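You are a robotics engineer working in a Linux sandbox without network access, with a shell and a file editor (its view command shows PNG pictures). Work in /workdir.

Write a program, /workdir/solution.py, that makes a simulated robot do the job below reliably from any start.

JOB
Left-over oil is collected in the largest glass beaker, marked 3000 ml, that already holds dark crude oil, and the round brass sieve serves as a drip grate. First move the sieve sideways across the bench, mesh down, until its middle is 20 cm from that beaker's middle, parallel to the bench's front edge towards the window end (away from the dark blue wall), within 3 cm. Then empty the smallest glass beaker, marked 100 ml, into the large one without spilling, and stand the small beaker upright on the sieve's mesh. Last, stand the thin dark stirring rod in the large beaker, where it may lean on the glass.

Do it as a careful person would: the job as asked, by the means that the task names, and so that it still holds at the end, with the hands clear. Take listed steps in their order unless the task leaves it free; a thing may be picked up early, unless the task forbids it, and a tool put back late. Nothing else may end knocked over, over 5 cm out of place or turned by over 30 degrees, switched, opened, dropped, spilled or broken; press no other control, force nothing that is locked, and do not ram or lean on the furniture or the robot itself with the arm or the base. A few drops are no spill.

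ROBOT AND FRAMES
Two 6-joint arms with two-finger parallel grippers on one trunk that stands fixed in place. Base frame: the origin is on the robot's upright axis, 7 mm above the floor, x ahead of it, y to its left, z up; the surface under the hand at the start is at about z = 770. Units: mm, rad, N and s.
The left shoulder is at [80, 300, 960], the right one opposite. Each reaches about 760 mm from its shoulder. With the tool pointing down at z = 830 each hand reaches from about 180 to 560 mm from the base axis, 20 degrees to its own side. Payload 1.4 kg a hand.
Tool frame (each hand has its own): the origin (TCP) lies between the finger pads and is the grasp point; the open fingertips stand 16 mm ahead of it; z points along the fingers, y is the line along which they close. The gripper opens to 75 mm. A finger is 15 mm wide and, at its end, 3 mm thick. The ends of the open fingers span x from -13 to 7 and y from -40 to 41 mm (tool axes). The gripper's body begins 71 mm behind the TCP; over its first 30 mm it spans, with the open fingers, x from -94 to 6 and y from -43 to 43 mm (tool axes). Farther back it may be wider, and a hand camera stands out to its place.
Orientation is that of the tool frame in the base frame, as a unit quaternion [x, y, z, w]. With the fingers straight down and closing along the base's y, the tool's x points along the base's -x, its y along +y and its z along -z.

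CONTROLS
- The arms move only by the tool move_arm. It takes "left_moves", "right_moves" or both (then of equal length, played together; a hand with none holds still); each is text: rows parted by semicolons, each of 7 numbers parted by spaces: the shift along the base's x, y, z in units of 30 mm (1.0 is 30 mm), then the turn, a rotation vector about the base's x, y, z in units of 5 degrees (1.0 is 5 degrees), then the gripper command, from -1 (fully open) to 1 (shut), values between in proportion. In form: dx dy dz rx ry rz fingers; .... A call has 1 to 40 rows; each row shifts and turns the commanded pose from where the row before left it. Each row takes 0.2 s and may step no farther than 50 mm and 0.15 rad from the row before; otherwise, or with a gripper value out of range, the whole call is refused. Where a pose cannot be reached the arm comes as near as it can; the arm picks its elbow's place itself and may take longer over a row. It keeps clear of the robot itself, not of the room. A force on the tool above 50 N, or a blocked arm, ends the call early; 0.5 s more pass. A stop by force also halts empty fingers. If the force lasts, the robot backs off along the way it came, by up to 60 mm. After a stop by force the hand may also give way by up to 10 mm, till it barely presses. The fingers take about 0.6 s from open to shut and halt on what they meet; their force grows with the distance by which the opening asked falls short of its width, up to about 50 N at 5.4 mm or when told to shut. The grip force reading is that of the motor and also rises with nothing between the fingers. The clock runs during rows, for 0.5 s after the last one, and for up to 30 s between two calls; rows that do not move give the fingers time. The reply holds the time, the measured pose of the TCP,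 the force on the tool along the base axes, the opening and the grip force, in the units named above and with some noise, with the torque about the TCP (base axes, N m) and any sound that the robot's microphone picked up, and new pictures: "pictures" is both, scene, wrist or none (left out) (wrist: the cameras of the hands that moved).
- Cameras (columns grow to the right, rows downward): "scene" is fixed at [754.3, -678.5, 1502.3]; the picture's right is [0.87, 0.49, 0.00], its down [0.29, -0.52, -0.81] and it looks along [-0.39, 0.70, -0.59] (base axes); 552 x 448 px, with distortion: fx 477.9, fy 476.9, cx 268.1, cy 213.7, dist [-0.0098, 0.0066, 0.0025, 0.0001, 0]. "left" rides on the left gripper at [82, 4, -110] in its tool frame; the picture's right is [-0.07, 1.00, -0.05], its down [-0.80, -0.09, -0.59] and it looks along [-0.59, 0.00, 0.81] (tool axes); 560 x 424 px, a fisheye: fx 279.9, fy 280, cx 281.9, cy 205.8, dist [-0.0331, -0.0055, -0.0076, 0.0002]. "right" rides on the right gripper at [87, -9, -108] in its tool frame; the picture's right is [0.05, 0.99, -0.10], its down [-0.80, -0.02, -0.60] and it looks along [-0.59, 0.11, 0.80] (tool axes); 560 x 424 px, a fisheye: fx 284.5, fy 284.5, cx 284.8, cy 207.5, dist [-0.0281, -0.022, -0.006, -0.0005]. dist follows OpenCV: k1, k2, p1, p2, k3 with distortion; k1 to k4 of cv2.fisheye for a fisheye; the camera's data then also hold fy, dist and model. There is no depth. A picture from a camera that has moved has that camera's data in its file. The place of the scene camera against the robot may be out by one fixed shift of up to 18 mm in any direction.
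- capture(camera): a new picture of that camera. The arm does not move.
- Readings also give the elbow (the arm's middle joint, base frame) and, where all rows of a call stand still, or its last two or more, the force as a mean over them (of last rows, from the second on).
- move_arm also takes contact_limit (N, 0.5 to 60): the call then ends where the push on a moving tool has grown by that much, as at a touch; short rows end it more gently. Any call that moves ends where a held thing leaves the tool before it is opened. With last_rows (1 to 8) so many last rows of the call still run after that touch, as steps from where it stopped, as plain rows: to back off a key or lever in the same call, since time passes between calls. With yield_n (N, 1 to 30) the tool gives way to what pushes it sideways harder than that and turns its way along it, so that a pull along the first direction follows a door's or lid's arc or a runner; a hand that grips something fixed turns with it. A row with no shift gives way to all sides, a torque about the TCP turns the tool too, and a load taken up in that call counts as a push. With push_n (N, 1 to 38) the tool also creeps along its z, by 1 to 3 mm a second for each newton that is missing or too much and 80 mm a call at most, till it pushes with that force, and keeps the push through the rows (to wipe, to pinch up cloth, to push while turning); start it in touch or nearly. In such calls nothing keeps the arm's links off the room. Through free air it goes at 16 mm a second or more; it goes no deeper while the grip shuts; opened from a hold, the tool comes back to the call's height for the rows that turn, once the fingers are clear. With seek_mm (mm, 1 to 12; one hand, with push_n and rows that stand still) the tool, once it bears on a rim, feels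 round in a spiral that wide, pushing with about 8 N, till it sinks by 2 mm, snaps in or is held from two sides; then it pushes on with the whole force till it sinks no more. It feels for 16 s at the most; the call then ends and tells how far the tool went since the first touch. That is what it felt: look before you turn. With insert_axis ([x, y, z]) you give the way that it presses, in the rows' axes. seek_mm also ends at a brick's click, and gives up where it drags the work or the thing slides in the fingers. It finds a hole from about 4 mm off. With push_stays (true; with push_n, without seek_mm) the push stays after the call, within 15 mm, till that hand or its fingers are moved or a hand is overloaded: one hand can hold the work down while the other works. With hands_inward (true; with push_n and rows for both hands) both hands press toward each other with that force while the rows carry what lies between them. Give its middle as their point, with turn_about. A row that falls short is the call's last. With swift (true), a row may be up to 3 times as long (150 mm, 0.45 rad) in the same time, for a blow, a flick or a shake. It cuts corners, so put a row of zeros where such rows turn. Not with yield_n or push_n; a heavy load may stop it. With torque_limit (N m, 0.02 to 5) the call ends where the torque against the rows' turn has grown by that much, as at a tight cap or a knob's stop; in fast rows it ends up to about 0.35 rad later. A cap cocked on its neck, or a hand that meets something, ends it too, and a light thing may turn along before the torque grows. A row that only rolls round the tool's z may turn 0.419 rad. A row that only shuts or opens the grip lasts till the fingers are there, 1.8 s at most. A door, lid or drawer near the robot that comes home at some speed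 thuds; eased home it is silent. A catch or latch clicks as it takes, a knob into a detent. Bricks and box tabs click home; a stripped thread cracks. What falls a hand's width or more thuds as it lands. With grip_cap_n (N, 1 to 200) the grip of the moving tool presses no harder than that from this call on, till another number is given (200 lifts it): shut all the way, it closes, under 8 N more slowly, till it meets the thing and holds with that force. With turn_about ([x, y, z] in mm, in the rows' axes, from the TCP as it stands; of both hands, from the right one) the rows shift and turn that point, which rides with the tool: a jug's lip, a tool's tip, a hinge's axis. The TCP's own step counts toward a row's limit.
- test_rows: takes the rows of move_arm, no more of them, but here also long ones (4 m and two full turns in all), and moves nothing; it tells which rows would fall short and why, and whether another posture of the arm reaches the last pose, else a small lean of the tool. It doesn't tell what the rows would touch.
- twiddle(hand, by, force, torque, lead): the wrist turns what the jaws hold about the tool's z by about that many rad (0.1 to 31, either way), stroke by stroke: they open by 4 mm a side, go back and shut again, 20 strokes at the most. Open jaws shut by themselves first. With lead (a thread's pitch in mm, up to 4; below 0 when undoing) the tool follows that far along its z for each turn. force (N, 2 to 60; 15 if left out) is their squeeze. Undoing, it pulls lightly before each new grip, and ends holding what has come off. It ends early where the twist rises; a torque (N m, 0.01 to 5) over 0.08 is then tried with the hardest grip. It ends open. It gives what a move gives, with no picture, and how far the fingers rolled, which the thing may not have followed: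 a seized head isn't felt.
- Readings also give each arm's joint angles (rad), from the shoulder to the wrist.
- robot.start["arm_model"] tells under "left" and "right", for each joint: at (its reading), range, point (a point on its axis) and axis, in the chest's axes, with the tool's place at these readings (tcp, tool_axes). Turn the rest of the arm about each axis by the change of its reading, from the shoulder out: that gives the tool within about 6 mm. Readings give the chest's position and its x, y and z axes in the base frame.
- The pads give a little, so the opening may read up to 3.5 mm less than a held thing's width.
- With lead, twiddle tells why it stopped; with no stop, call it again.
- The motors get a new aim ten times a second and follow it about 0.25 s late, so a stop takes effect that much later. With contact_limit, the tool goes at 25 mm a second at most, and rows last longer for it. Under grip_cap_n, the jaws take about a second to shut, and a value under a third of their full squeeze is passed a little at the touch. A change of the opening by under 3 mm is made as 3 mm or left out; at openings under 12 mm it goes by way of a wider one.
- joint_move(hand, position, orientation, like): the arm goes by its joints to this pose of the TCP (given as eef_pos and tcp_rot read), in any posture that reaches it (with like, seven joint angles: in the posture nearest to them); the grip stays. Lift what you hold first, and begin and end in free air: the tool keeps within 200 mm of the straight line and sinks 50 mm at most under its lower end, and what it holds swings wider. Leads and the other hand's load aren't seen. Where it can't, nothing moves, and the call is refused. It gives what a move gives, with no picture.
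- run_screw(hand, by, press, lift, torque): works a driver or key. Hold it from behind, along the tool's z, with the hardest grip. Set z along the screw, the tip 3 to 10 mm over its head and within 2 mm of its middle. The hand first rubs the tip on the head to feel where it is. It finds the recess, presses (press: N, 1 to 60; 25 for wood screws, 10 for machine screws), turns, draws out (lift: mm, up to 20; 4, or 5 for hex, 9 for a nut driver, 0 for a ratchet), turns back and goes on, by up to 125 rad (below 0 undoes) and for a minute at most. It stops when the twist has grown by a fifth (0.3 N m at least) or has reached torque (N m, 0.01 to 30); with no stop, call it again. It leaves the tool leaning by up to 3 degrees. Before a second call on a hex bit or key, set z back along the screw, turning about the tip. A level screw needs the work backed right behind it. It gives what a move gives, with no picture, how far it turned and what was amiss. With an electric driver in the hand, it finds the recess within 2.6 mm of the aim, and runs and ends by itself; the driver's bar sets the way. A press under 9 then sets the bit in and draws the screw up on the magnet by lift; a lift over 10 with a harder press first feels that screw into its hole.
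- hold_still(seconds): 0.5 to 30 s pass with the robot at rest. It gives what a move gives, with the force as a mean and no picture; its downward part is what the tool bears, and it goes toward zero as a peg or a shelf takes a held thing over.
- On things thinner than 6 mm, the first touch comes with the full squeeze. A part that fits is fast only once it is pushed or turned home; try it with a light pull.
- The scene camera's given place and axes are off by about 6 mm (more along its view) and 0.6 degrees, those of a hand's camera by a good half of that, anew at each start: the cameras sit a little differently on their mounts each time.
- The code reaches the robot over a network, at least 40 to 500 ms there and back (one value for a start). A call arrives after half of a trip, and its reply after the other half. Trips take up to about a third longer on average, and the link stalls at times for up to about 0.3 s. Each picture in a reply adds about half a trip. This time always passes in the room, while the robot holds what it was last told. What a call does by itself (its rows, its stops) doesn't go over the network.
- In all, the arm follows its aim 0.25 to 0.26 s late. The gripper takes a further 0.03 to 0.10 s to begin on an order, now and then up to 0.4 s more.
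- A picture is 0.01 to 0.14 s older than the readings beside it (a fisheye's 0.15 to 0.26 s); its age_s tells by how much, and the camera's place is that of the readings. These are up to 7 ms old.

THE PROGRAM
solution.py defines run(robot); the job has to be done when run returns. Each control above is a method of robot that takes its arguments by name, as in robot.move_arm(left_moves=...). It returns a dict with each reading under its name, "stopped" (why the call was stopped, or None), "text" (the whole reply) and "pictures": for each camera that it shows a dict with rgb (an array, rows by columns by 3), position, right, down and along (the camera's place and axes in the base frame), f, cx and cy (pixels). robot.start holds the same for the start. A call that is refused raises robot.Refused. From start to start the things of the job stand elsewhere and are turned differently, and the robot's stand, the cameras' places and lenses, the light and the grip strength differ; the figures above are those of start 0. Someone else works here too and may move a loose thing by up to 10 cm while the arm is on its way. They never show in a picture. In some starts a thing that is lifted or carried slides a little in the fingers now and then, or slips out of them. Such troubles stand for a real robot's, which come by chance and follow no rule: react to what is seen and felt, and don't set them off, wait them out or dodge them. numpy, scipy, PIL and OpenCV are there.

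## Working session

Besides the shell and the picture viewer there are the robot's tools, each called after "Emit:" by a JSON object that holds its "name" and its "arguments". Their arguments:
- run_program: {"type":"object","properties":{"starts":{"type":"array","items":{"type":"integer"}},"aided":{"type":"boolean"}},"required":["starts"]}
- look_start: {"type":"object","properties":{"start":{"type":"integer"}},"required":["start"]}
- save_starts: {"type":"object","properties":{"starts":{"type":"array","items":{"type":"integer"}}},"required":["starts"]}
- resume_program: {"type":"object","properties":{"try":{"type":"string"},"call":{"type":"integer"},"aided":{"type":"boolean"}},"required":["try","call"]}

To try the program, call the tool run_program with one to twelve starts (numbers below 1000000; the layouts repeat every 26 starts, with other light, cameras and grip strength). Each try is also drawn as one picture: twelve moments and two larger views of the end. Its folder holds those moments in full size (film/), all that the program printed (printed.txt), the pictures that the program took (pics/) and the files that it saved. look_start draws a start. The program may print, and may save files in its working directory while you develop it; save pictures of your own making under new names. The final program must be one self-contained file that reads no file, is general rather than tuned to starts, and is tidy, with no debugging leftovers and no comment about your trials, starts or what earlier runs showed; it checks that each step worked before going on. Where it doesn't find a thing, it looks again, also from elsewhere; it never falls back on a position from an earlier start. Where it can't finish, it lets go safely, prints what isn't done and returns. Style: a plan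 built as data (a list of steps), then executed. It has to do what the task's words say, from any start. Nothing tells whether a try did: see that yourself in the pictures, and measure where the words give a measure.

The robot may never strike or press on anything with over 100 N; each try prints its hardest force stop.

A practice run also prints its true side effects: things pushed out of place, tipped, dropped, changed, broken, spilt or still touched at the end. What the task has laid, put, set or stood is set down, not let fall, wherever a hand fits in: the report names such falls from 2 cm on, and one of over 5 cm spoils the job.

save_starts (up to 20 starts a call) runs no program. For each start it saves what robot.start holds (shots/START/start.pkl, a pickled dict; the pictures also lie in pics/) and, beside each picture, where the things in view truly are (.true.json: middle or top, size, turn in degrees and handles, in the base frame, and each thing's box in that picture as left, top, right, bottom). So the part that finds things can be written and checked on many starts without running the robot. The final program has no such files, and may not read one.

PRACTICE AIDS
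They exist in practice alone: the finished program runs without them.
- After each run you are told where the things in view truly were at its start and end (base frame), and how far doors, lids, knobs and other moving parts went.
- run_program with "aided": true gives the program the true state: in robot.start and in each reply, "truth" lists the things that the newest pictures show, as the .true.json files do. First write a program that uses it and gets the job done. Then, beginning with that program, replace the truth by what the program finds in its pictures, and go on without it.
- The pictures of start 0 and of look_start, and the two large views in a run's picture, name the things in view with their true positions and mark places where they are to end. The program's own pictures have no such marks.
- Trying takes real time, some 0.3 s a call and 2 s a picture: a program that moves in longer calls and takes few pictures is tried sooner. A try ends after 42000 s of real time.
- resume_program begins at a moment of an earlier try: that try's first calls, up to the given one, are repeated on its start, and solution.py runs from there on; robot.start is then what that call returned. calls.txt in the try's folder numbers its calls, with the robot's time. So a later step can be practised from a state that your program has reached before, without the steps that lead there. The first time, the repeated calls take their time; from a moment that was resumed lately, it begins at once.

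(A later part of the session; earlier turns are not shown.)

```bash
cd /workdir && cat dev/parts/40_finding.py dev/parts/50_room.py
```

```text
# ---------------------------------------------------------------------------- finding things

Edge = namedtuple("Edge", "inward offset")


class Round(namedtuple("Round", "top radius")):
    """An open round thing, by the middle and the radius of its rim."""

    @property
    def middle(self):
        return self.top

    def gaps(self, points):
        offsets = points - self.top
        return np.hypot(norm(offsets[:, :2]) - self.radius, np.maximum(offsets[:, 2], 0))


class Rod(namedtuple("Rod", "near far")):
    """The two ends of the rod's axis."""

    @property
    def middle(self):
        return (self.near + self.far) / 2

    @property
    def length(self):
        return norm(self.far - self.near)

    @property
    def along(self):
        return unit(self.far - self.near)

    def gaps(self, points):
        offsets, along = points - self.near, self.along
        return norm(offsets - np.outer(np.clip(offsets @ along, 0, self.length), along)) - ROD_RADIUS


# Ranges in which the radius and the height of each round thing are sought.
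SIZES = {"sieve": ((65, 82), (40, 50)), "large": ((70, 87), (180, 230)), "small": ((23, 29), (63, 81))}
ROD_RADIUS, ROD_LENGTHS = 3.4, (170, 230)
MESH_HEIGHT, FLOOR_HEIGHT = 4.5, 5.0
LEAST_SCORE = 0.3


def brass(view):
    """For each pixel, how much its colour is that of brass, from 0 to 1."""
    logs = np.log(blur(view.rgb, 0.6) + 4)
    logs -= logs.mean(2, keepdims=True)
    red, green, blue = np.moveaxis(logs - np.median(logs[view.clear > 0], 0), -1, 0)
    yellow = (red + green) / 2 - blue
    orange = (red - green) / np.maximum(yellow, 0.1)
    return np.clip((yellow - 0.2) / 0.4, 0, 1) * np.clip((0.6 - orange) / 0.2, 0, 1)


def gleam(view, distance):
    """For each pixel, how much it stands out as a bright line as wide as a glass rim that far off."""
    width = max(0.7, 1.1 * view.focal[0] / distance)
    return np.tanh((blur(view.light, width) - blur(view.light, 2.5 * width)) / 0.07)


def seen_mean(views, values, points, least=0.3):
    """The mean of values(view) over the points that the views show; it fades if they show few."""
    weights = [sample(view.clear, view.project(points)) for view in views]
    total = sum((values(view) * weight).sum() for view, weight in zip(views, weights))
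    return total / (np.sum(weights) + least * len(points))


def climb(score, guess, steps):
    """The nearby arguments at which the score is highest."""
    corners = guess + np.vstack([np.zeros(len(guess)), np.diag(steps)])
    options = {"initial_simplex": corners, "xatol": 0.05, "fatol": 1e-4, "maxfev": 400}
    return minimize(lambda x: -score(x), guess, method="Nelder-Mead", options=options).x


def circle_kernel(radius, step):
    size = int(radius / step) + 3
    rows, columns = np.ogrid[-size:size + 1, -size:size + 1]
    kernel = np.maximum(0, 1 - abs(np.hypot(rows, columns) - radius / step))
    return (kernel / kernel.sum()).astype(np.float32)


def best_circle(views, images, grid, heights, radii, halo=0):
    """The level circle along which the images are highest (and, with a halo, low around it)."""
    best = (-1, None)
    for z in heights:
        pixels = [grid.pixels(view, z) for view in views]
        total = sum(sample(images[view] * view.clear, at) for view, at in zip(views, pixels))
        seen = sum(sample(view.clear, at) for view, at in zip(views, pixels))

        def mean_around(radius):
            kernel = circle_kernel(radius, grid.step)
            sums = [cv2.filter2D(a, -1, kernel, borderType=cv2.BORDER_CONSTANT) for a in (total, seen)]
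            return sums[0] / (sums[1] + 0.3 * len(views))

        for radius in radii:
            score = mean_around(radius)
            if halo:
                score -= (mean_around(radius + halo) + mean_around(10)) / 3
            cell = np.unravel_index(np.argmax(score), score.shape)
            if score[cell] > best[0]:
                best = (score[cell], Round(at_height(grid.xy[cell], z), radius))
    return best[1]


def find_round(name, views, bench, grid, known=None):
    """The sieve or a beaker within the grid and how well it shows; a known one keeps its size."""
    circle = ring(72)
    radii, heights = SIZES[name]
    radii = [known.radius] if known else np.arange(*radii, 2.0)
    heights = [known.top[2]] if known else bench + np.arange(*heights, 5.0 if name == "sieve" else 2.5)
    if name == "sieve":
        images = {view: brass(view) for view in views}
        rough = best_circle(views, images, grid, heights, radii, halo=45)
    else:
        middle = at_height(grid.xy.mean((0, 1)), heights[0])
        images = {view: gleam(view, norm(view.pose.p - middle)) for view in views}
        rough = best_circle(views, images, grid, heights, radii)
        images = {view: gleam(view, norm(view.pose.p - rough.top)) for view in views}

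    def outline(view, top, radius):
        """Brass ends at the rim's far half and at the foot's near half."""
        far = circle @ (top - view.pose.p) > -radius
        middles = np.where(far[:, None], top, at_height(top, bench))
        pixels = view.project(middles + radius * circle)
        outward = 1.5 * unit(view.project(middles + (radius + 1) * circle) - pixels)
        return sample(images[view], pixels - outward) - sample(images[view], pixels + outward)

    def shape(x):
        return Round(at_height(x, known.top[2]), known.radius) if known else Round(x[:3], x[3])

    def score(x):
        top, radius = shape(x)
        rim = top + radius * circle
        if name == "sieve":
            return seen_mean(views, lambda view: outline(view, top, radius), rim)
        return seen_mean(views, lambda view: sample(images[view], view.project(rim)), rim)

    guess = np.r_[rough.top, rough.radius][:2 if known else 4]
    if name == "sieve":
        spread = [np.arange(-18, 19, 3)] * 2 + [[0], np.arange(0, 13, 3)]
        guess = max((guess + shift for shift in itertools.product(*spread[:len(guess)])), key=score)
    best = climb(score, guess, np.full(len(guess), 1.5))
    return shape(best), score(best)


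def laid_out_light(views, grid, z):
    """The mean of the pictures' brightness on a level plane, each less its slow changes."""
    total, count = 0, 0.2
    for view in views:
        pixels = grid.pixels(view, z)
        light, seen = sample(view.light, pixels), sample(view.clear, pixels)
        slow = blur(light * seen, 15) / (blur(seen, 15) + 1e-3)
        total, count = total + seen * np.clip(light - slow, -0.6, 0.6), count + seen
    return total / count


def bare_bench(views, bench):
    """For each cell of the work area, how well the views agree on the bench's speckle there."""
    flats = np.array([speckle(view, bench) for view in views])
    squares = (flats ** 2).sum(0)
    others = ((flats != 0).sum(0) - 1).astype(np.float32)
    return blur(flats.sum(0) ** 2 - squares, 3) / (blur(squares * others, 3) + 0.3)


def best_lines(image, grid, angles, length, response):
    """Middles and directions of the stretches along which the image responds most, best first."""
    size, found = max(image.shape), []
    centre, new_centre = (np.array(image.shape) - 1) / 2, np.full(2, (size - 1) / 2)
    for angle in angles:
        axes = about_z(angle)[:2, :2]
        warp = np.c_[axes[::-1, ::-1], (centre - axes @ new_centre)[::-1]]
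        turned = cv2.warpAffine(image, warp, (size, size), flags=cv2.INTER_LINEAR | cv2.WARP_INVERSE_MAP)
        score = cv2.blur(response(cv2.blur(turned, (1, 9))), (1, int(length / grid.step)))
        cell = np.unravel_index(np.argmax(score), score.shape)
        found.append((score[cell], grid.low + grid.step * (centre + axes @ (cell - new_centre)), level(angle)))
    peaks = [line for k, line in enumerate(found) if line[0] == max(f[0] for f in found[max(0, k - 6):k + 7])]
    return [line[1:] for line in sorted(peaks, key=lambda line: -line[0])]


def find_edge(views, bench):
    """The bench's front edge: a long step to brighter at the near border of the bare top."""
    def brighter_beyond(image):
        return np.clip(np.roll(image, 2, 1) - np.roll(image, -2, 1), -0.3, 0.3)

    views = [view for view in views if view.arm]
    bare = (blur(bare_bench(views, bench), 4) > 0.45).astype(np.float32)
    image = laid_out_light(views, WORK_AREA, bench) * blur(cv2.dilate(bare, np.ones((31, 31))), 5)
    middle, along = best_lines(image, WORK_AREA, np.arange(25, 155, 0.5) * DEG, 600, brighter_beyond)[0]
    inward = np.cross(along, UP)
    return Edge(inward, middle @ inward[:2])


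def across(view, points, along, offset):
    """The pixels of points on a rod's axis, and of those so far to either side as the view sees it."""
    aside = offset * unit(np.cross(along, points - view.pose.p))
    return view.project(np.array([points, points + aside, points - aside]))


def rod_score(views, near, far):
    """How clearly a dark rod shows between two points."""
    points = np.linspace(near, far, 60)

    def darkness(view):
        inner = sample(view.light, across(view, points, far - near, 0.6 * ROD_RADIUS)).mean(0)
        outer = sample(view.light, across(view, points, far - near, 1.8 * ROD_RADIUS))[1:].min(0)
        return np.tanh((outer - inner) / 0.5)

    return seen_mean(views, darkness, points)


def rod_evidence(views, points):
    """For each point on a line through the rod's middle, how much speaks for the rod being there."""
    evidence = np.zeros(len(points))
    for view in views:
        pixels = across(view, points, points[-1] - points[0], 2.2 * ROD_RADIUS)
        colours, seen = np.log(sample(view.rgb, pixels) + 8), sample(view.clear, pixels[0])
        body = (norm(points - points.mean(0)) < 60) & (seen > 0.5)
        if body.sum() > 15:
            off = colours - np.median(colours[0, body], 0)
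            grey = off.mean(-1)
            alike = np.exp(-(grey / 0.4) ** 2 - (norm(off - grey[..., None]) / 0.2) ** 2)
            ridge = np.clip(np.prod(colours[1:] - colours[0], 0).mean(-1) / 0.12 - 0.1, 0, 1)
            own = np.maximum(alike[0] - alike[1:].mean(0), ridge)
            sharpness = view.focal[0] / norm(points - view.pose.p)
            evidence += seen * sharpness * (own - 0.4 * (1 - alike[1:].mean(0)) - 0.02)
    return evidence


def find_rod(views, bench, edge, grid, known=None):
    """The rod as it lies on the bench, and how well it shows; a known one keeps its length."""
    z = bench + ROD_RADIUS

    def darker_than_sides(image):
        return np.clip(np.minimum(np.roll(image, 4, 1), np.roll(image, -4, 1)) - image, -0.5, 0.5)

    def refined(middle, along):
        ends, aside = at_height(middle, z) + np.outer([-70, 70], along), np.cross(UP, along)
        shifts = climb(lambda x: rod_score(views, *(ends + np.outer(x, aside))), np.zeros(2), [1.5, 1.5])
        return Rod(*(ends + np.outer(shifts, aside)))

    lines = best_lines(laid_out_light(views, grid, z), grid, np.arange(-90, 90, 1.5) * DEG,
                       ROD_LENGTHS[0], darker_than_sides)[:4]
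    if known:
        lines.append((known.middle, level(bearing(known.along))))
    core = max((refined(*line) for line in lines), key=lambda rod: rod_score(views, *rod))
    points = core.middle + np.outer(np.arange(-170, 171), core.along)
    evidence = rod_evidence(views, points)
    if known:
        evidence[points @ edge.inward < edge.offset + 4] *= 0.2
    total = np.cumsum(evidence)
    lengths = [round(known.length)] if known else range(*ROD_LENGTHS)
    length = max(lengths, key=lambda n: (total[n:] - total[:-n]).max())
    begin = np.argmax(total[length:] - total[:-length])
    ends = sorted(points[[begin, begin + length]], key=lambda end: norm(end[:2]))
    return Rod(*ends), rod_score(views, *core)


# ---------------------------------------------------------------------------- keeping clear

PLATFORM_FRONT, PLATFORM_TOP = 165.0, 862.0
NIMBLE_PARTS = ("finger", "thumb", "load")
NIMBLE_MARGIN, BULKY_MARGIN, TRAVEL_MARGIN = 4.0, 9.0, 22.0
ZONE_MARGINS, ZONE_HEIGHTS = np.array([90.0, 330.0, 125.0]), np.array([230.0, 230.0, 600.0])
REST = (-30, -35, 100, 65, -20, -60)

# A thing in the hand: the tool's pose and the thing's outline, in axes that stand on its foot.
Load = namedtuple("Load", "name hold shape")


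class Room:
    """What is known of the bench and the things on it, and ways that keep clear of them."""

    def __init__(self, arms, bench, edge, things):
        self.arms, self.bench, self.edge, self.things = arms, bench, edge, things
        self.zone = np.full(3, -np.inf)
        self._idle = {}
        self.widen_zone()

    def _zone_axes(self):
        aside = np.cross(UP, self.edge.inward)
        return np.array([-aside, aside, self.edge.inward]).T

    def widen_zone(self):
        """Other things may stand anywhere but around the job's own: to the right, left and behind."""
        reached = np.array([thing.middle for thing in self.things.values()]) @ self._zone_axes()
        self.zone = np.maximum(self.zone, reached.max(0) + ZONE_MARGINS)

    def changed(self, **things):
        """The room as it would be with some things elsewhere, or (None) taken away."""
        room = copy.copy(self)
        room.things = {name: thing for name, thing in {**self.things, **things}.items() if thing}
        return room

    def within(self, point, name):
        return apart(point, self.things[name].top) < self.things[name].radius

    def receive(self, arm):
        """Take over the thing that has left this hand, on whatever lies under it."""
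        (name, hold, shape), arm.load, arm.droop = arm.load, None, np.zeros(6)
        pose = arm.tool @ hold.inverse()
        if name == "rod":
            rod = Rod(*pose.carry(shape[[0, -1]]))
            if not self.within(rod.near, "large"):
                middle, half = at_height(rod.middle, self.bench + ROD_RADIUS), rod.length / 2
                rod = Rod(*(middle + np.outer([-half, half], level(bearing(rod.along)))))
            self.things[name] = rod
        else:
            ground = self.bench + MESH_HEIGHT * (name == "small" and self.within(pose.p, "sieve"))
            self.things[name] = Round(at_height(pose.p, ground + shape[-1, 2]), shape[0, 0])

    def _idle_arm(self, arm):
        """The other arm, as balls."""
        other = next(a for a in self.arms.values() if a is not arm)
        key = other.q.tobytes()
        if key not in self._idle:
            self._idle[key] = np.vstack([np.c_[points, np.full(len(points), max(radius, 25))][::1 + len(points) // 9]
                                         for points, radius in other.parts(other.q, other.opening, other.load).values()])
        return self._idle[key]

    def clearance(self, arm, q, opening, load=None, grounded=False):
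        """The least room to spare around the arm; if grounded, fingers and load may touch the bench."""
        parts = arm.parts(q, opening, load)
        points = np.vstack([part[0] for part in parts.values()])
        counts = [len(part[0]) for part in parts.values()]
        nimble = np.repeat([name in NIMBLE_PARTS for name in parts], counts)
        needed = np.repeat([part[1] for part in parts.values()], counts) + np.where(nimble, NIMBLE_MARGIN, BULKY_MARGIN)
        balls, height = self._idle_arm(arm), points[:, 2] - self.bench
        before_edge = self.edge.offset - points @ self.edge.inward
        gaps = [thing.gaps(points) for name, thing in self.things.items() if not (load and load.name == name)]
        gaps += [np.where(nimble & grounded, np.inf, np.maximum(height, before_edge)),
                 np.maximum(np.maximum(self.zone - points @ self._zone_axes(),
                                       height[:, None] - ZONE_HEIGHTS).min(1), before_edge + 30),
                 np.maximum(points[:, 2] - PLATFORM_TOP, points[:, 0] - PLATFORM_FRONT),
                 (cdist(points, balls[:, :3]) - balls[:, 3]).min(1)]
        return (np.min(gaps, 0) - needed).min()

    def trace(self, arm, corners, opening, load=None, grounded=False):
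        """Postures that take the load, or else the tool, straight through these poses, or None."""
        def posture(pose):
            q = arm.joints_for(pose @ load.hold if load else pose)
            return None if q is None or self.clearance(arm, q, opening, load, grounded) < 0 else q

        if any(posture(pose) is None for pose in corners[::-1]):
            return None
        poses = through(*corners)
        way = list(itertools.takewhile(lambda q: q is not None, map(posture, poses)))
        return way if len(way) == len(poses) else None

    def route(self, arm, start, goal, opening, load=None):
        """A short, roomy way between two postures that keeps a beaker or sieve upright, or None."""
        ends = [(arm.true_links(q).tool, self.clearance(arm, q, opening, load)) for q in (start, goal)]

        def roomy(q, care):
            tool = arm.true_links(q).tool
            if load and load.name != "rod":
                upright = [(pose.R @ load.hold.R.T)[2, 2] for pose in (tool, ends[0][0], ends[1][0])]
                if upright[0] < min(upright[1:]) - 0.008:
                    return False
            eased = [spare - 2 + 0.15 * care * norm(tool.p - end.p) for end, spare in ends]
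            return self.clearance(arm, q, opening, load) >= min(care * TRAVEL_MARGIN, *eased)

        def waypoints():
            for where, how in ((0, 0), (1, 1), (0.5, 0.5), (0, 0.5), (1, 0.5), (0, 1), (1, 0)):
                place, axes = (arm.true_links(start + share * (goal - start)).tool for share in (where, how))
                for rise, back in itertools.product((0, 60, 130, 220, 320), (-70, 0, 70, 150)):
                    shift = rise * UP - back * level(bearing(place.p - arm.hub))
                    yield arm.joints_for(Pose(place.p + shift, axes.R))

        for care in (1.0, 0.5, 0.1):
            nodes = np.array([start, goal] + [q for q in waypoints() if q is not None and roomy(q, care)])
            lengths, passable = cdist(nodes, nodes) + 0.2, set()
            for _ in range(400):
                before, path = dijkstra(lengths, indices=0, return_predecessors=True)[1], [1]
                while path[0] > 0:
                    path.insert(0, before[path[0]])
                if path[0] < 0:
                    break
                untried = [leg for leg in zip(path, path[1:]) if leg not in passable]
                if not untried:
                    return list(polyline(nodes[path], 0.02))
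                for a, b in untried:
                    way = polyline(nodes[[a, b]], 0.02)
                    if all(roomy(q, care) for q in itertools.chain(way[3::8], way)):
                        passable.add((a, b))
                    else:
                        lengths[a, b] = lengths[b, a] = np.inf
        return None
```

```bash
cd /workdir && cat dev/parts/60_planning.py dev/parts/70_body.py
```

```text
# ---------------------------------------------------------------------------- planning grasps

SIEVE_DISTANCE = 200.0
OPENINGS = {"sieve": 34.0, "small": FULL_OPEN, "rod": 28.0}
LIFTS = {"sieve": 16.0, "small": 30.0, "rod": 30.0}
ROD_RELEASE, PINCH_DEPTH = 20.0, 13.0

# pose: the thing's axes; back: the shift to where the approach begins; grounded: tips on the bench.
Grasp = namedtuple("Grasp", "cost arm load pose back grounded")
Taking = namedtuple("Taking", "arm way grasp lift")
Placing = namedtuple("Placing", "arm way opening back")
Pouring = namedtuple("Pouring", "arm way")


def cylinder(radius, height):
    circle = radius * ring(int(radius))
    return np.vstack([circle + z * UP for z in np.linspace(0, height, int(height / 12) + 1)])


def sieve_grasps(room, arm):
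    """Pinches of the sieve's wall, to the left or right of its middle."""
    top, radius = room.things["sieve"]
    height, ahead = top[2] - room.bench, bearing(top - arm.hub)
    shape = cylinder(radius, height)
    for side, pitch, skew in itertools.product((1, -1), (60, 50, 42, 35, 30), range(-45, 46, 15)):
        hold = Pose(np.array([0, side * radius, height - 15]), attitude(0, pitch * DEG))
        pose = Pose(at_height(top, room.bench), about_z(ahead + skew * DEG))
        cost = abs(pitch - 55) + abs(skew - 15 * side) / 3 + (20 if arm.name == "right" else 0) - 5 * side
        yield Grasp(cost, arm, Load("sieve", hold, shape), pose, 55 * UP - 25 * pose.R[:, 0], False)


def beaker_grasps(room, arm):
    """Grasps around the small beaker from above and behind, near the fingertips, clear of its lip."""
    top, radius = room.things["small"]
    height, ahead = top[2] - room.bench, bearing(top - arm.hub)
    shape = cylinder(radius, height)
    styles = ((35, 27, 5), (31, 23, 6), (28, 20, 7), (25, 16, 8), (45, 27, 5), (22, 14, 8), (20, 14, 15), (19, 13, 21))
    for (rank, (pitch, depth, short)), skew in itertools.product(enumerate(styles), range(-48, 49, 12)):
        axes = attitude(0, pitch * DEG)
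        hold = Pose((height - depth) * UP - short * axes[:, 2], axes)
        pose = Pose(at_height(top, room.bench), about_z(ahead + skew * DEG))
        yield Grasp(10 * rank + abs(skew), arm, Load("small", hold, shape), pose, 45 * UP - 60 * pose.R[:, 0], False)


def rod_grasps(room, arm):
    """Full grasps of an end that juts out over the edge; fingertip pinches of an end or the middle."""
    rod = room.things["rod"]
    shape = polyline([(0, 0, 0), (0, 0, rod.length)], 5)
    for foot, head in (rod[::-1], rod):
        along = unit(head - foot)
        styles = [(40 + abs(pitch - 15), 90, pitch, 11, PINCH_DEPTH) for pitch in (15, 8, 0)]
        styles += [(100 + abs(pitch), 90, pitch, rod.length / 2, PINCH_DEPTH) for pitch in (0, -10, -20)]
        if room.edge.offset - head @ room.edge.inward > 15:
            styles += [(abs(dive - 90) / 5 + abs(pitch - 22) + 2 * (14 - inset), dive, pitch, inset, 5)
                       for dive in range(30, 151, 15) for pitch in (22, 12) for inset in (14, 9)]
        for cost, dive, pitch, inset, depth in styles:
            inward = math.cos(dive * DEG) * np.cross(UP, along) - math.sin(dive * DEG) * UP
            axes = attitude(0, pitch * DEG)
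            hold = Pose((rod.length - inset) * UP - depth * axes[:, 2], axes)
            pose = Pose(foot, np.array([inward, np.cross(along, inward), along]).T)
            yield Grasp(cost, arm, Load("rod", hold, shape), pose, -50 * inward, depth == PINCH_DEPTH)


GRASPS = {"sieve": sieve_grasps, "small": beaker_grasps, "rod": rod_grasps}


def plan_taking(room, name, uses, hopeless=None):
    """The best grasp of a thing, by either hand, from which all of these uses can be planned."""
    hopeless = set() if hopeless is None else hopeless
    grasps = [grasp for arm in room.arms.values() if not arm.load for grasp in GRASPS[name](room, arm)]
    for grasp in sorted(grasps, key=lambda grasp: grasp.cost + apart(grasp.pose.p, grasp.arm.hub) / 20):
        arm, load, rise = grasp.arm, grasp.load, LIFTS[name] * UP
        kind = (arm, tuple(load.hold.p.round(1)))
        if kind in hopeless:
            continue
        tool = grasp.pose @ load.hold
        approach = room.trace(arm, [tool.shifted(grasp.back), tool], OPENINGS[name], None, grasp.grounded)
        lift = approach and room.trace(arm, [grasp.pose, grasp.pose.shifted(rise)], OPENINGS[name], load, True)
        if lift and all(use(room, arm, load, grasp.pose.shifted(rise)) for use in uses):
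            return Taking(arm, approach, grasp, lift)
        if lift and name != "sieve":
            hopeless.add(kind)
    return None


# ---------------------------------------------------------------------------- planning what follows

def placing(room, arm, load, poses, opening, back):
    """A way that takes the load through these poses and lets the opened hand back out, or None."""
    way = room.trace(arm, poses, opening, load, True)
    tool = poses[-1] @ load.hold
    leaving = way and room.changed(**{load.name: None}).trace(arm, [tool, tool.shifted(back)], opening, None, True)
    return leaving and Placing(arm, way, opening, back)


def first(plans):
    return next(filter(None, plans), None)


def sieve_goal(room):
    return at_height(room.things["large"].top, room.bench) + SIEVE_DISTANCE * np.cross(UP, room.edge.inward)


def plan_sieve_move(room, arm, load, start):
    """Low over the bench on an arc around the large beaker."""
    centre, goal = at_height(room.things["large"].top, start.p[2]), sieve_goal(room)
    ahead = bearing(goal - arm.hub)

    def plan(short, twist):
        end = goal - short * level(ahead)
        sweep = math.remainder(bearing(end - centre) - bearing(start.p - centre), 2 * math.pi)
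        shares = np.linspace(0, 1, 9)
        radii = apart(start.p, centre) * (1 - shares) + apart(end, centre) * shares
        places = centre + radii[:, None] * level(bearing(start.p - centre) + sweep * shares)
        headings = bearing(start.R[:, 0]) + (ahead - bearing(start.p - arm.hub) + twist * DEG) * shares
        poses = [Pose(place, about_z(heading)) for place, heading in zip(places, headings)]
        return placing(room, arm, load, poses + [Pose(end, poses[-1].R)], OPENINGS["sieve"],
                       55 * UP - 45 * level(headings[-1]))

    return first(itertools.starmap(plan, itertools.product((0, 5, 10), (0, -15, 15, -30, 30))))


def plan_pour(room, arm, load, start):
    """Tilting the small beaker sideways about its lip, which stays low over the large one's mouth."""
    large, radius, height = room.things["large"], load.shape[0, 0], load.shape[-1, 2]
    ahead = bearing(large.top - arm.hub)

    def plan(short, most, slant, side, swing):
        lip = radius * level(side * slant * DEG) + height * UP
        spot = large.top - short * level(ahead) - 15 * level(ahead + side * math.pi / 2)

        def lowest(tilt):
            facing = ahead + side * (slant + swing * math.sin(min(tilt, 90) * DEG)) * DEG
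            axes = about_z(facing) @ about_y(tilt * DEG) @ about_z(-side * slant * DEG)
            poses = (Pose(spot + rise * UP - axes @ lip, axes) for rise in range(20, 60 if tilt > 80 else 100, 6))
            return first(room.trace(arm, [pose.shifted(-10 * UP)], 2 * radius, load) and pose for pose in poses)

        poses = list(itertools.takewhile(bool, map(lowest, np.linspace(most, 0, 8))))[::-1]
        if len(poses) < 8:
            return None
        entry = Pose(at_height(poses[0].p - 2 * short * level(ahead), large.top[2] + 30), poses[0].R)
        way = room.trace(arm, [entry] + poses[1:], 2 * radius, load)
        return way and Pouring(arm, way)

    styles = ((0, 115, 65), (15, 112, 65), (15, 108, 75), (28, 108, 75), (28, 104, 85), (40, 104, 85))
    return first(plan(*style, side, swing) for style in styles for side in (1, -1) for swing in (20, 0, 40, -20))


def standing(room, arm, load, spot):
    """Standing the small beaker upright on a spot."""
    def plan(skew):
        pose = Pose(spot, about_z(bearing(spot - arm.hub) + skew * DEG))
        return placing(room, arm, load, [pose.shifted(65 * UP - 12 * pose.R[:, 0]), pose], FULL_OPEN,
                       55 * UP - 60 * pose.R[:, 0])

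    return first(map(plan, (0, -12, 12, -24, 24, -36, 36)))


def plan_on_mesh(room, arm, load, start):
    middle = at_height(room.things["sieve"].top, room.bench + MESH_HEIGHT)
    return first(standing(room, arm, load, middle - short * level(bearing(middle - arm.hub))) for short in (0, 12, 24))


def plan_between_hands(room, arm, load, start):
    """Standing the small beaker on the bench where both hands reach it well."""
    inward, offset = room.edge
    spots = [at_height((offset + depth) * inward + aside * np.cross(UP, inward), room.bench)
             for depth in (75, 105, 135) for aside in range(-500, 501, 25)]
    spots = [spot for spot in spots
             if all(thing.gaps(spot[None])[0] > 85 for name, thing in room.things.items() if name != "small")]
    spots.sort(key=lambda spot: max(abs(apart(spot, other.hub) - 450) for other in room.arms.values()))
    return first(standing(room, arm, load, spot) for spot in spots[:15])


def plan_rod_in_beaker(room, arm, load, start):
    """Lowering the rod onto the large beaker's floor so that it tips only a little to meet the glass."""
    (top, radius), length = room.things["large"], load.shape[-1, 2]
    floor, inner = at_height(top, room.bench + FLOOR_HEIGHT), radius - 2 * ROD_RADIUS
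    if load.hold.p[2] < 0.8 * length:
        return None
    stances = []
    for beyond, aside, toward, lean in itertools.product(
            range(-24, 41, 8), (0, 14, -14, 28, -28), np.arange(0, 360, 30) * DEG, np.array([8, 13, 18, 23]) * DEG):
        foot = np.array([beyond, aside, 0]) - length * math.sin(lean) * level(toward)
        if norm(foot) < inner - 15:
            passed = foot @ level(toward)
            resting = math.asin((math.sqrt(passed ** 2 + inner ** 2 - foot @ foot) - passed) / length)
            fall = length / 2 * (math.cos(lean) - math.cos(resting))
            stances += [(fall + 15 * abs(resting - 22 * DEG) + abs(skew) / 10, skew, foot, toward, lean)
                        for skew in (0, 20, -20)]

    def plan(skew, foot, toward, lean):
        facing = about_z(bearing(top - arm.hub) + skew * DEG)
        final = Pose(floor + facing @ foot, facing @ turn(lean * level(toward + math.pi / 2)))
        entries = (Pose(at_height((final.p + floor) / 2, top[2] + 30), facing @ about_y(-slant * DEG))
                   for slant in (10, 25))
        return first(placing(room, arm, load, [entry, final], ROD_RELEASE, 45 * UP - 25 * facing[:, 0])
                     for entry in entries)

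    return first(plan(*stance[1:]) for stance in sorted(stances, key=lambda stance: stance[0]))


def plan_rod_laid_anew(room, arm, load, start):
    """Laying the rod down again where one of its ends can be taken for standing it in the beaker."""
    (inward, offset), length = room.edge, load.shape[-1, 2]
    aside, here = np.cross(UP, inward), start.carry([0, 0, length / 2])
    if load.hold.p[2] > 0.8 * length:
        return None
    options, hopeless = [], set()
    for shift, twist in itertools.product(range(-60, 241, 30), range(-120, 121, 20)):
        axes = about_z(twist * DEG) @ start.R
        square = abs(axes[:, 2] @ inward)
        depths = [(60, 25 + square * length / 2)] + [(0, square * (length / 2 - 42))] * int(square > 0.7)
        for cost, depth in depths:
            middle = at_height((offset + depth) * inward + (here @ aside + shift) * aside, room.bench + ROD_RADIUS)
            options.append((cost + abs(shift) / 4 + abs(twist) / 2, Pose(middle - length / 2 * axes[:, 2], axes)))

    def plan(pose):
        later = room.changed(rod=Rod(*pose.carry(load.shape[[0, -1]])))
        laying = placing(room, arm, load, [pose.shifted(30 * UP), pose], OPENINGS["rod"], 50 * UP)
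        return laying and plan_taking(later, "rod", [plan_rod_in_beaker], hopeless) and laying

    return first(plan(pose) for _, pose in sorted(options, key=lambda option: option[0]))


# ---------------------------------------------------------------------------- moving

BRISK, CAREFUL, SLOW = 26.0, 14.0, 7.0  # mm a row
TURN_LEVER = 230.0  # mm that a turn of 1 rad counts for
MOST_ROWS = 40
GRIP_FORCE = 40.0


def paced(arm, way, pace, least_rows=0):
    """One posture a row along the way, in runs that fit a call and begin and end gently."""
    way = polyline(way, 0.05)
    tools = [arm.links(q).tool for q in way]
    strides = [max(norm(b.p - a.p), TURN_LEVER * norm(turn_of(b.R @ a.R.T))) for a, b in zip(tools, tools[1:])]
    strides = np.maximum(strides, TURN_LEVER * abs(np.diff(way, axis=0)).max(1))
    effort = np.r_[0, np.cumsum(strides / pace + 1e-9)]
    runs = int(effort[-1] / (MOST_ROWS - 4)) + 1
    count = max(least_rows, math.ceil(effort[-1] / runs) + 3)
    speeds = np.minimum(4, np.minimum(np.arange(count) + 1, count - np.arange(count)))
    shares = (np.arange(runs)[:, None] + np.cumsum(speeds) / speeds.sum()) / runs
    return np.stack([np.interp(shares * effort[-1], effort, joint) for joint in way.T], -1)


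class Body:
    """The robot: it moves its arms along ways of postures, and takes pictures."""

    def __init__(self, robot):
        self.robot = robot
        self.arms = {name: Arm(name, robot.start) for name in HANDS}

    def _read(self, reply):
        for arm in self.arms.values():
            arm.read(reply)

    def wait(self, seconds):
        self._read(self.robot.hold_still(seconds=seconds))

    def pictures(self, *cameras):
        self.wait(0.5)
        return [View(name, self.robot.capture(camera=name)["pictures"][name], self.arms) for name in cameras]

    def play(self, postures):
        """One call, in which each of the given arms goes through its postures."""
        before = {arm: (arm.aim, arm.goal, arm.lead.copy()) for arm in postures}
        moves = {arm.name + "_moves": ";".join(arm.row_to(q) for q in run) for arm, run in postures.items()}
        try:
            reply = self.robot.move_arm(grip_cap_n=GRIP_FORCE, **moves)
        except self.robot.Refused as refusal:
            for arm in postures:
                arm.aim, arm.goal, arm.lead = before[arm]
            raise Trouble("a move was refused: %s" % refusal) from None
        self._read(reply)
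        for arm in postures:
            if reply["stopped"] or arm.name + " hand out of reach" in reply["text"]:
                arm.aim = arm.reading
                arm.relax()
        if reply["stopped"]:
            raise Trouble("a move was stopped: %s" % reply["stopped"])
        for arm in self.arms.values():
            if arm.load and not arm.grips(arm.load):
                raise Trouble("the %s hand has lost its hold" % arm.name)

    def follow(self, arm, way, pace):
        for run in paced(arm, [arm.goal, *way], pace):
            self.play({arm: run})
            if arm.load:
                arm.droop += np.clip(0.6 * (arm.goal - arm.q), -DEG, DEG)

    def together(self, goals):
        """Move the arms at once, each straight to its posture."""
        ways = {arm: [arm.goal, goal] for arm, goal in goals.items()}
        rows = max(paced(arm, way, BRISK).shape[1] for arm, way in ways.items())
        for runs in zip(*(paced(arm, way, BRISK, rows) for arm, way in ways.items())):
            self.play(dict(zip(ways, runs)))

    def settle(self, arm, within=2.0):
        """Lead the command by what the soft joints still lack."""
        for _ in range(3):
            if norm(arm.links(arm.goal).tool.p - arm.reading.p) < within:
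                return
            arm.lead += np.clip(0.7 * (arm.goal - arm.q), -DEG, DEG)
            self.play({arm: [arm.goal]})

    def touch_down(self, arm):
        """Sink in small steps till the hand no longer follows, then stop pressing."""
        heights = [arm.reading.p[2]]
        while len(heights) < 3 or heights[-3] - heights[-1] > 2.2:
            lower = arm.joints_for(arm.true_links(arm.goal).tool.shifted(-3 * UP))
            if lower is None or len(heights) > 12:
                raise Trouble("the %s hand feels nothing under it" % arm.name)
            self.play({arm: [lower]})
            heights.append(arm.reading.p[2])
        arm.relax()
        self.play({arm: [arm.goal]})

    def set_fingers(self, arm, opening):
        arm.aimed_opening = opening
        self.play({arm: [arm.goal] * 3})
```

```bash
cd /workdir && cat dev/parts/80_job.py dev/hooks.py dev/wrap.py dev/lib.py dev/test_plan.py
```

```text
# ---------------------------------------------------------------------------- the job

SURVEY = ((10, 0, 85, 83, 0, 0), (5, -12, 82, 78, -25, 55), (25, 22, 50, 83, 0, 0), (38, -25, 97, 78, 10, -55), REST)
TITLES = {"sieve": "the sieve", "large": "the large beaker", "small": "the small beaker", "rod": "the rod"}
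STOPOVERS = {"small": plan_between_hands, "rod": plan_rod_laid_anew}
ATTEMPTS = 4


class Job:
    """What the robot knows and has done, with the steps of the job and their checks."""

    def __init__(self, robot):
        self.body = Body(robot)
        self.arms = self.body.arms
        self.calibration = Calibration(self.arms)
        self.first_views = [View(name, picture, self.arms) for name, picture in robot.start["pictures"].items()]
        self.room = None
        self.unseen = set()  # things that were let go and have not been seen since
        self.poured = False

    # ------------------------------------------------------------------------ looking

    def find(self, name, views, edge, known=None, reach=160):
        bench = self.calibration.bench
        if name == "rod":
            grid = Grid.around(known.middle, known.length / 2 + reach, 2.0) if known else WORK_AREA
            return find_rod(views, bench, edge, grid, known)
        step = 2.0 if name == "small" else 3.0
        grid = Grid.around(known.top, known.radius + reach, step) if known else Grid((200, -560), (920, 560), step)
        return find_round(name, views, bench, grid, known)

    def look(self, wanted):
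        """Update the things' places from new pictures; tells whether any of them has moved."""
        views = self.body.pictures("scene", *HANDS)
        for view in views:
            self.calibration.add(view)
        moved = False
        for name, old in self.room.things.items():
            if self.holder(name) or name == "rod" and abs(old.along[2]) > 0.3:
                continue
            new, score = self.find(name, views, self.room.edge, old)
            shifted = norm(new.middle - old.middle) > 8
            if score >= LEAST_SCORE:
                self.unseen.discard(name)
                if shifted or name == wanted:
                    self.room.things[name], moved = new, moved or shifted
        self.room.widen_zone()
        return moved

    # ------------------------------------------------------------------------ handling

    def holder(self, name):
        return first(arm for arm in self.arms.values() if arm.load and arm.load.name == name)

    def travel(self, arm, goal):
        if norm(goal - arm.goal) > 0.002:
            way = self.room.route(arm, arm.goal, goal, max(arm.opening, arm.aimed_opening), arm.load)
            if not way:
                raise Trouble("the %s arm finds no free way" % arm.name)
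            self.body.follow(arm, way, CAREFUL if arm.load else BRISK)

    def park(self, but=None):
        for arm in self.arms.values():
            if arm is not but and not arm.load:
                arm.aimed_opening = 0
                self.travel(arm, arm.posture(REST))

    def line_up(self, make_plan, wanted):
        """Go to where a planned way begins and look; plan anew for as long as things have moved."""
        moved = True
        for _ in range(6):
            plan = make_plan()
            if not plan:
                return None
            self.park(but=plan.arm)
            if not plan.arm.load:
                plan.arm.aimed_opening = OPENINGS[wanted]
            self.travel(plan.arm, plan.way[0])
            if not moved:
                return plan
            moved = self.look(wanted)
        raise Trouble("the things don't stay in their places")

    def take(self, name, *wishes):
        """Grasp and lift a thing so that the first possible of these lists of uses can follow."""
        plan = self.line_up(lambda: first(plan_taking(self.room, name, uses) for uses in wishes), name)
        if not plan:
            raise Trouble("no hand can get hold of " + TITLES[name])
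        arm, way, grasp, lift = plan
        self.body.follow(arm, way[:-1] if grasp.grounded else way, SLOW)
        self.body.settle(arm)
        if grasp.grounded:
            self.body.touch_down(arm)
        self.unseen.add(name)
        self.body.set_fingers(arm, 0)
        if not arm.grips(grasp.load):
            raise Trouble("the fingers have missed " + TITLES[name])
        arm.load = grasp.load
        self.body.follow(arm, lift[1:], SLOW)
        return arm

    def put(self, plan):
        """Follow a planned way, set the load down by touch, let go, and see where it stands."""
        arm, name = plan.arm, plan.arm.load.name
        self.body.follow(arm, plan.way[:-1], SLOW)
        self.body.settle(arm, 4.0)
        self.body.touch_down(arm)
        self.room.receive(arm)
        self.body.set_fingers(arm, plan.opening)
        self.back_off(arm, plan.back)
        self.park()
        self.look(name)

    def back_off(self, arm, shift):
        way = map(arm.joints_for, through(arm.tool, arm.tool.shifted(shift))[1:])
        self.body.follow(arm, [arm.goal] + [q for q in way if q is not None], SLOW)

    def bring(self, name, use, target, *later):
        """Hold a thing where its use at the target begins, by way of a new grasp if need be."""
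        def planned(use):
            return use(self.room, arm, arm.load, arm.true_links(arm.goal).tool @ arm.load.hold.inverse())

        stopover = STOPOVERS.get(name)
        wishes = [[use, *later]] * bool(later) + [[use]] + [[stopover]] * bool(stopover)
        for _ in range(3):
            arm = self.holder(name) or self.take(name, *wishes)
            plan = self.line_up(lambda: planned(use), target)
            if plan:
                return plan
            plan = stopover and self.line_up(lambda: planned(stopover), None)
            if not plan:
                break
            self.put(plan)
        raise Trouble(TITLES[name] + " cannot be brought to where it belongs")

    def recover(self):
        """After trouble: free the hands that hold nothing, and see where things are now."""
        for arm in self.arms.values():
            if arm.load and not arm.grips(arm.load):
                self.room.receive(arm)
            if not arm.load and arm.tool.p[2] < self.room.bench + 260:
                near_beaker = apart(arm.tool.p, self.room.things["small"].top) < 45
                self.body.set_fingers(arm, FULL_OPEN if near_beaker else max(arm.opening, ROD_RELEASE))
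                self.back_off(arm, 40 * UP - 45 * arm.tool.R[:, 2])
        self.park()
        self.look(first(self.unseen))

    # ------------------------------------------------------------------------ steps and checks

    def survey(self):
        arms, views = self.arms.values(), self.first_views
        self.body.together({arm: arm.goal + np.array([0, -10, -20, 18, 0, 0]) * DEG for arm in arms})
        for posture in SURVEY:
            self.body.together({arm: arm.posture(posture) for arm in arms})
            views += self.body.pictures(*HANDS)
        views += self.body.pictures("scene")
        self.calibration.survey(views)
        edge = find_edge(views, self.calibration.bench)
        things = {name: self.find(name, views, edge)[0] for name in TITLES}
        self.room = Room(self.arms, self.calibration.bench, edge, things)

    def knows_bench(self):
        return self.room is not None

    def move_sieve(self):
        self.put(self.bring("sieve", plan_sieve_move, "large"))

    def sieve_is_placed(self):
        return "sieve" not in self.unseen and apart(self.room.things["sieve"].top, sieve_goal(self.room)) < 20

    def pour(self):
        arm, way = self.bring("small", plan_pour, "large", plan_on_mesh)
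        self.body.follow(arm, way, SLOW)
        self.body.wait(4)
        tilt = math.acos((arm.tool.R @ arm.load.hold.R.T)[2, 2])
        self.poured = tilt > 98 * DEG and arm.grips(arm.load)
        self.body.follow(arm, way[::-1], CAREFUL)

    def has_poured(self):
        return self.poured

    def stand_beaker(self):
        self.put(self.bring("small", plan_on_mesh, "sieve"))

    def beaker_is_on_mesh(self):
        return "small" not in self.unseen and self.room.within(self.room.things["small"].top, "sieve")

    def stand_rod(self):
        self.put(self.bring("rod", plan_rod_in_beaker, "large"))

    def rod_is_in_beaker(self):
        return self.room.within(self.room.things["rod"].middle, "large")

    def carry_out(self, step):
        """Try a step till its check holds; tells whether it does."""
        for _ in range(ATTEMPTS):
            if step.check(self):
                return True
            try:
                step.do(self)
            except Trouble as trouble:
                print("Trouble while trying to %s: %s." % (step.what, trouble))
                self.recover()
        return step.check(self)


Step = namedtuple("Step", "what do check")

PLAN = [
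    Step("look over the bench", Job.survey, Job.knows_bench),
    Step("move the sieve to 20 cm beside the large beaker", Job.move_sieve, Job.sieve_is_placed),
    Step("empty the small beaker into the large one", Job.pour, Job.has_poured),
    Step("stand the small beaker on the sieve's mesh", Job.stand_beaker, Job.beaker_is_on_mesh),
    Step("stand the rod in the large beaker", Job.stand_rod, Job.rod_is_in_beaker),
]


def run(robot):
    job = Job(robot)
    for number, step in enumerate(PLAN):
        if not job.carry_out(step):
            print("Not done: " + "; ".join(step.what for step in PLAN[number:]) + ".")
            return
    print("The job is done.")
_hook(Job,'__init__',before=lambda j,r:_S.__setitem__('job',j))
def _found(r,j,name,views,*a,**k):
    t=_S['truth'].get(name); _S.setdefault('f',[]).append(f"{name} {r[1]:.2f} {(r[0].middle-t['centre'])[:2].round() if t else r[0].middle.round()}".replace('.]',']').replace('. ',' '))
_hook(Job,'find',_found)
def _looked(r,j,*a):
    s=' '.join(_S.pop('f',[]))
    for arm in j.arms.values():
        t=arm.load and _S['truth'].get(arm.load.name)
        if t:
            P=arm.tool@arm.load.hold.inverse(); s+=f" INHAND {arm.load.name} {(t['centre']-P.carry([0,0,arm.load.shape[-1,2]/2])).round()} tilt {t['tilt']} vs {math.acos(P.R[2,2])/DEG:.0f}"
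    _note('LOOK',*a,r,s)
_hook(Job,'look',_looked)
_hook(Room,'__init__',lambda r,m,*a:_note('ROOM',' '.join(_S.pop('f',[])),'edge',round(bearing(m.edge.inward)/DEG,1),'over',round(m.edge.offset-m.things['rod'].near@m.edge.inward),'L',round(m.things['rod'].length)))
_hook(Calibration,'survey',lambda r,c,v:_note('calib',r,round(c.bench,1),_S['truth'].get('sieve',{}).get('foot_top_z')))
_hook(Calibration,'add',lambda r,c,v:v.arm and _note('  play',v.name,v.play[:3],(v.play[3:]/DEG).round(2).tolist(),sum(len(t.first_rays) for t in c.ties if t.first is v)))
_hook(Job,'take',lambda a,j,n,*w:_note('TOOK',n,a.name,'pitch',round(math.asin(-a.load.hold.R[2,2])/DEG),'hold',a.load.hold.p,'w',a.opening))
_hook(Body,'touch_down',lambda r,b,a,*x:_note('touch',(a.tool@a.load.hold.inverse() if a.load else a.tool).p-_S['job'].room.bench*UP))
_hook(Job,'recover',before=lambda j:_note('RECOVER'))
def _pics(r,b,*c):
    j=_S['job']
    if j.room is None: return
    _S['looks'].append(dict(n=_S['n'],truth=dict(_S['truth']),bench=j.room.bench,edge=tuple(j.room.edge),things={k:tuple(v) for k,v in j.room.things.items()},
        arms={h:dict(q=a.q,opening=a.opening,lead=a.lead.copy(),errors=a.errors.copy(),home=a.home,camera=a.camera,hub=a.hub,load=a.load and (a.load.name,tuple(a.load.hold),a.load.shape)) for h,a in b.arms.items()},views=list(r)))
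_hook(Body,'pictures',_pics)

# ================= development wrapper (not in the final program)
import time as _t, pickle as _p, traceback as _tb
np.set_printoptions(suppress=True,linewidth=190,precision=1)
_L=open('trace.txt','w'); _S={'job':None,'truth':{},'t':0,'n':0,'looks':[]}
def _note(*a): _L.write(f"{_S['n']}/{_S['t']:.0f} "+' '.join(' '.join(map(str,a)).split())+'\n'); _L.flush()
def _things(r):
    T={}
    for t in r.get('truth') or []:
        if t['name']=='test sieve': T['sieve']=t
        if t['name']=='tarry glass rod': T['rod']=t
        if t['name']=='glass beaker' and t['size'][0]<60: T['small']=t
        if t['name']=='glass beaker' and t['size'][0]>145 and t['centre'][1]<330: T['large']=t
    return T
class _R:
    def __init__(s,r): s.r=r; s.start=r.start; s.Refused=r.Refused; _S['truth'].update(_things(r.start))
    def __getattr__(s,n):
        def f(**k):
            t0=_t.time(); r=getattr(s.r,n)(**k); _S[n]=_S.get(n,0)+_t.time()-t0; _S['n']+=1; _S['t']=r.get('time_s',_S['t'])
            if r.get('pictures'): _S['truth'].update(_things(r))
            if n=='move_arm':
                hs=[h for h in HANDS if h+'_moves' in k]
                if len(hs)==1:
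                    h=hs[0]; a=_S['job'].arms[h]
                    _note('  .',h[0],k[h+'_moves'].count(';')+1,np.array(r[h+'_eef_pos']),'e',r[h+'_eef_pos']-a.links(a.goal).tool.p,'w',r[h+'_grip_width'],'F',np.round(r[h+'_contact_force']).astype(int))
                if r['stopped'] or 'reach' in r['text']: _note('STOP',r['stopped'],[x for x in r if 'reach' in x])
            for x in r:
                if 'sound' in x or 'heard' in x: _note('SOUND',x,r[x])
            return r
        return f
def _hook(o,n,after=None,before=None):
    g=isinstance(o,dict); old=o[n] if g else getattr(o,n)
    def new(*a,**k):
        if before: before(*a,**k)
        r=old(*a,**k)
        if after: after(r,*a,**k)
        return r
    o.__setitem__(n,new) if g else setattr(o,n,new)
exec(open('/workdir/dev/hooks.py').read())
_run=run
def run(robot):
    t=_t.time()
    try: _run(_R(robot))
    except Exception: _note(_tb.format_exc()); print(_tb.format_exc()[-300:])
    _note('END real',round(_t.time()-t),'cpu',round(_t.process_time()),{k:round(_S.get(k,0)) for k in ('move_arm','capture','hold_still')})
    for L in _S['looks']: L['views']=[dict(name=v.name,rgb=v.rgb.astype(np.uint8),focal=v.focal,middle=v.middle,dist=v.dist,fisheye=v.fisheye,pose=tuple(v.pose),given=tuple(v.given),play=v.play) for v in L['views']]
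    _p.dump(_S['looks'],open('looks.pkl','wb'))
import glob,pickle,sys,time
for f in sorted(glob.glob('/workdir/dev/parts/*.py')): exec(compile(open(f).read(),f,'exec'))
np.set_printoptions(suppress=True,linewidth=190,precision=1)
def things(r):
    T={}
    for t in r.get('truth',[]):
        if t['name']=='test sieve': T['sieve']=t
        if t['name']=='tarry glass rod': T['rod']=t
        if t['name']=='glass beaker' and t['size'][0]<60: T['small']=t
        if t['name']=='glass beaker' and t['size'][0]>145: T['large']=t
    return T
def layout(s):
    import json
    return {'truth':[t for c in ('scene','left','right') for t in json.load(open(f'/workdir/shots/{s%26}/pics/000_{c}.true.json'))['things']]}
def load_views(log):
    arms={h:Arm(h,log[0]) for h in HANDS}; V=[]
    for r in log:
        if 'time_s' in r:
            for a in arms.values(): a.read(r)
        V.append({n:View(n,p,arms) for n,p in r['pictures'].items()})
    return arms,V
def true_room(s):
    st=pickle.load(open(f'/workdir/shots/{s%26}/start.pkl','rb')); arms={h:Arm(h,st) for h in HANDS}
    for a in arms.values(): a.q=a.goal=a.posture(REST); a.opening=0
    T=things(layout(s)); z=T['sieve']['foot_top_z'][0]; th={}
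    for n in ('sieve','large','small'): th[n]=Round(np.array([*T[n]['centre'][:2],T[n]['foot_top_z'][1]],float),T[n]['size'][1]/2)
    k=T['rod']; u=level((k['yaw']+90)*DEG); c=at_height(k['centre'],z+ROD_RADIUS); th['rod']=Rod(c-u*k['size'][2]/2,c+u*k['size'][2]/2)
    return Room(arms,z,Edge(u,th['rod'].near@u+28),th)
def why(room,arm,q,opening,load=None):
    out=[]
    for n,(pts,r) in arm.parts(q,opening,load).items():
        if not len(pts): continue
        g={k:t.gaps(pts) for k,t in room.things.items() if not (load and load.name==k)}
        g['bench']=np.maximum(pts[:,2]-room.bench,room.edge.offset-pts@room.edge.inward); g['plat']=np.maximum(pts[:,2]-PLATFORM_TOP,pts[:,0]-PLATFORM_FRONT)
        b=room._idle_arm(arm); g['arm']=(cdist(pts,b[:,:3])-b[:,3]).min(1)
        out+=[(round(v.min()-r),n,k) for k,v in g.items()]
    return sorted(out)[:2]
from lib import *
np.set_printoptions(precision=0)
def desc(t):
    if not t: return 'NONE'
    g=t.grasp; return f"{g.arm.name[0]} c{g.cost:.0f} p{math.asin(-g.load.hold.R[2,2])/DEG:.0f}{t.way[-1][3:]/DEG if g.load.name=='rod' else ''}"
for s in map(int,sys.argv[1:]):
    room=true_room(s); out=f'{s}:'; t0=time.time()
    t=plan_taking(room,'sieve',[plan_sieve_move]); out+=' SV '+desc(t)
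    if t:
        g=t.grasp; p=plan_sieve_move(room,g.arm,g.load,g.pose.shifted(16*UP)); end=(g.arm.true_links(p.way[-1]).tool@g.load.hold.inverse()).p; out+=f' off{apart(end,sieve_goal(room)):.0f}'
        out+=' R' if room.route(g.arm,g.arm.q,t.way[0],34) else ' noroute'
    else: end=sieve_goal(room)
    room.things['sieve']=Round(at_height(end,room.things['sieve'].top[2]),room.things['sieve'].radius)
    out+=f' t{time.time()-t0:.0f}'; t0=time.time()
    for uses in ([plan_pour,plan_on_mesh],[plan_pour],[plan_between_hands]):
        t=plan_taking(room,'small',uses)
        if t: break
    out+=f' | SM {len(uses)}{uses[0].__name__[5:9]} '+desc(t)
    if t:
        g=t.grasp; w=plan_pour(room,g.arm,g.load,None)
        if w: out+=f''+(' R' if room.route(g.arm,t.lift[-1],w.way[0],50,g.load) else ' noroute')
        if len(uses)==1:
            p=plan_between_hands(room,g.arm,g.load,None); end=(g.arm.true_links(p.way[-1]).tool@g.load.hold.inverse()).p
            room.things['small']=Round(at_height(end,room.things['small'].top[2]),room.things['small'].radius)
            out+=f' relay{end[:2]} '+desc(plan_taking(room,'small',[plan_on_mesh]+([] if w else [plan_pour])))
    room.things['small']=Round(at_height(room.things['sieve'].top,room.things['small'].top[2]+6),room.things['small'].radius)
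    out+=f' t{time.time()-t0:.0f}'; t0=time.time()
    t=plan_taking(room,'rod',[plan_rod_in_beaker]); out+=' | ROD '
    if not t:
        t=plan_taking(room,'rod',[plan_rod_laid_anew]); out+=desc(t)
        if t:
            g=t.grasp; p=plan_rod_laid_anew(room,g.arm,g.load,g.pose); room.things['rod']=r=Rod(*(g.arm.true_links(p.way[-1]).tool@g.load.hold.inverse()).carry(g.load.shape[[0,-1]]))
            t=plan_taking(room,'rod',[plan_rod_in_beaker]); out+=f' RELAY{r.near[:2]}{r.far[:2]} '
    out+=desc(t)
    if t:
        g=t.grasp; p=plan_rod_in_beaker(room,g.arm,g.load,None); out+=f' dive{math.asin(-g.pose.R[2,0])/DEG:.0f}'
        out+=(' R' if room.route(g.arm,g.arm.q,t.way[0],28) else ' noroute')+(' R' if room.route(g.arm,t.lift[-1],p.way[0],7,g.load) else ' noroute')
    print(' '.join((out+f' t{time.time()-t0:.0f}').replace('.','').split()))
```

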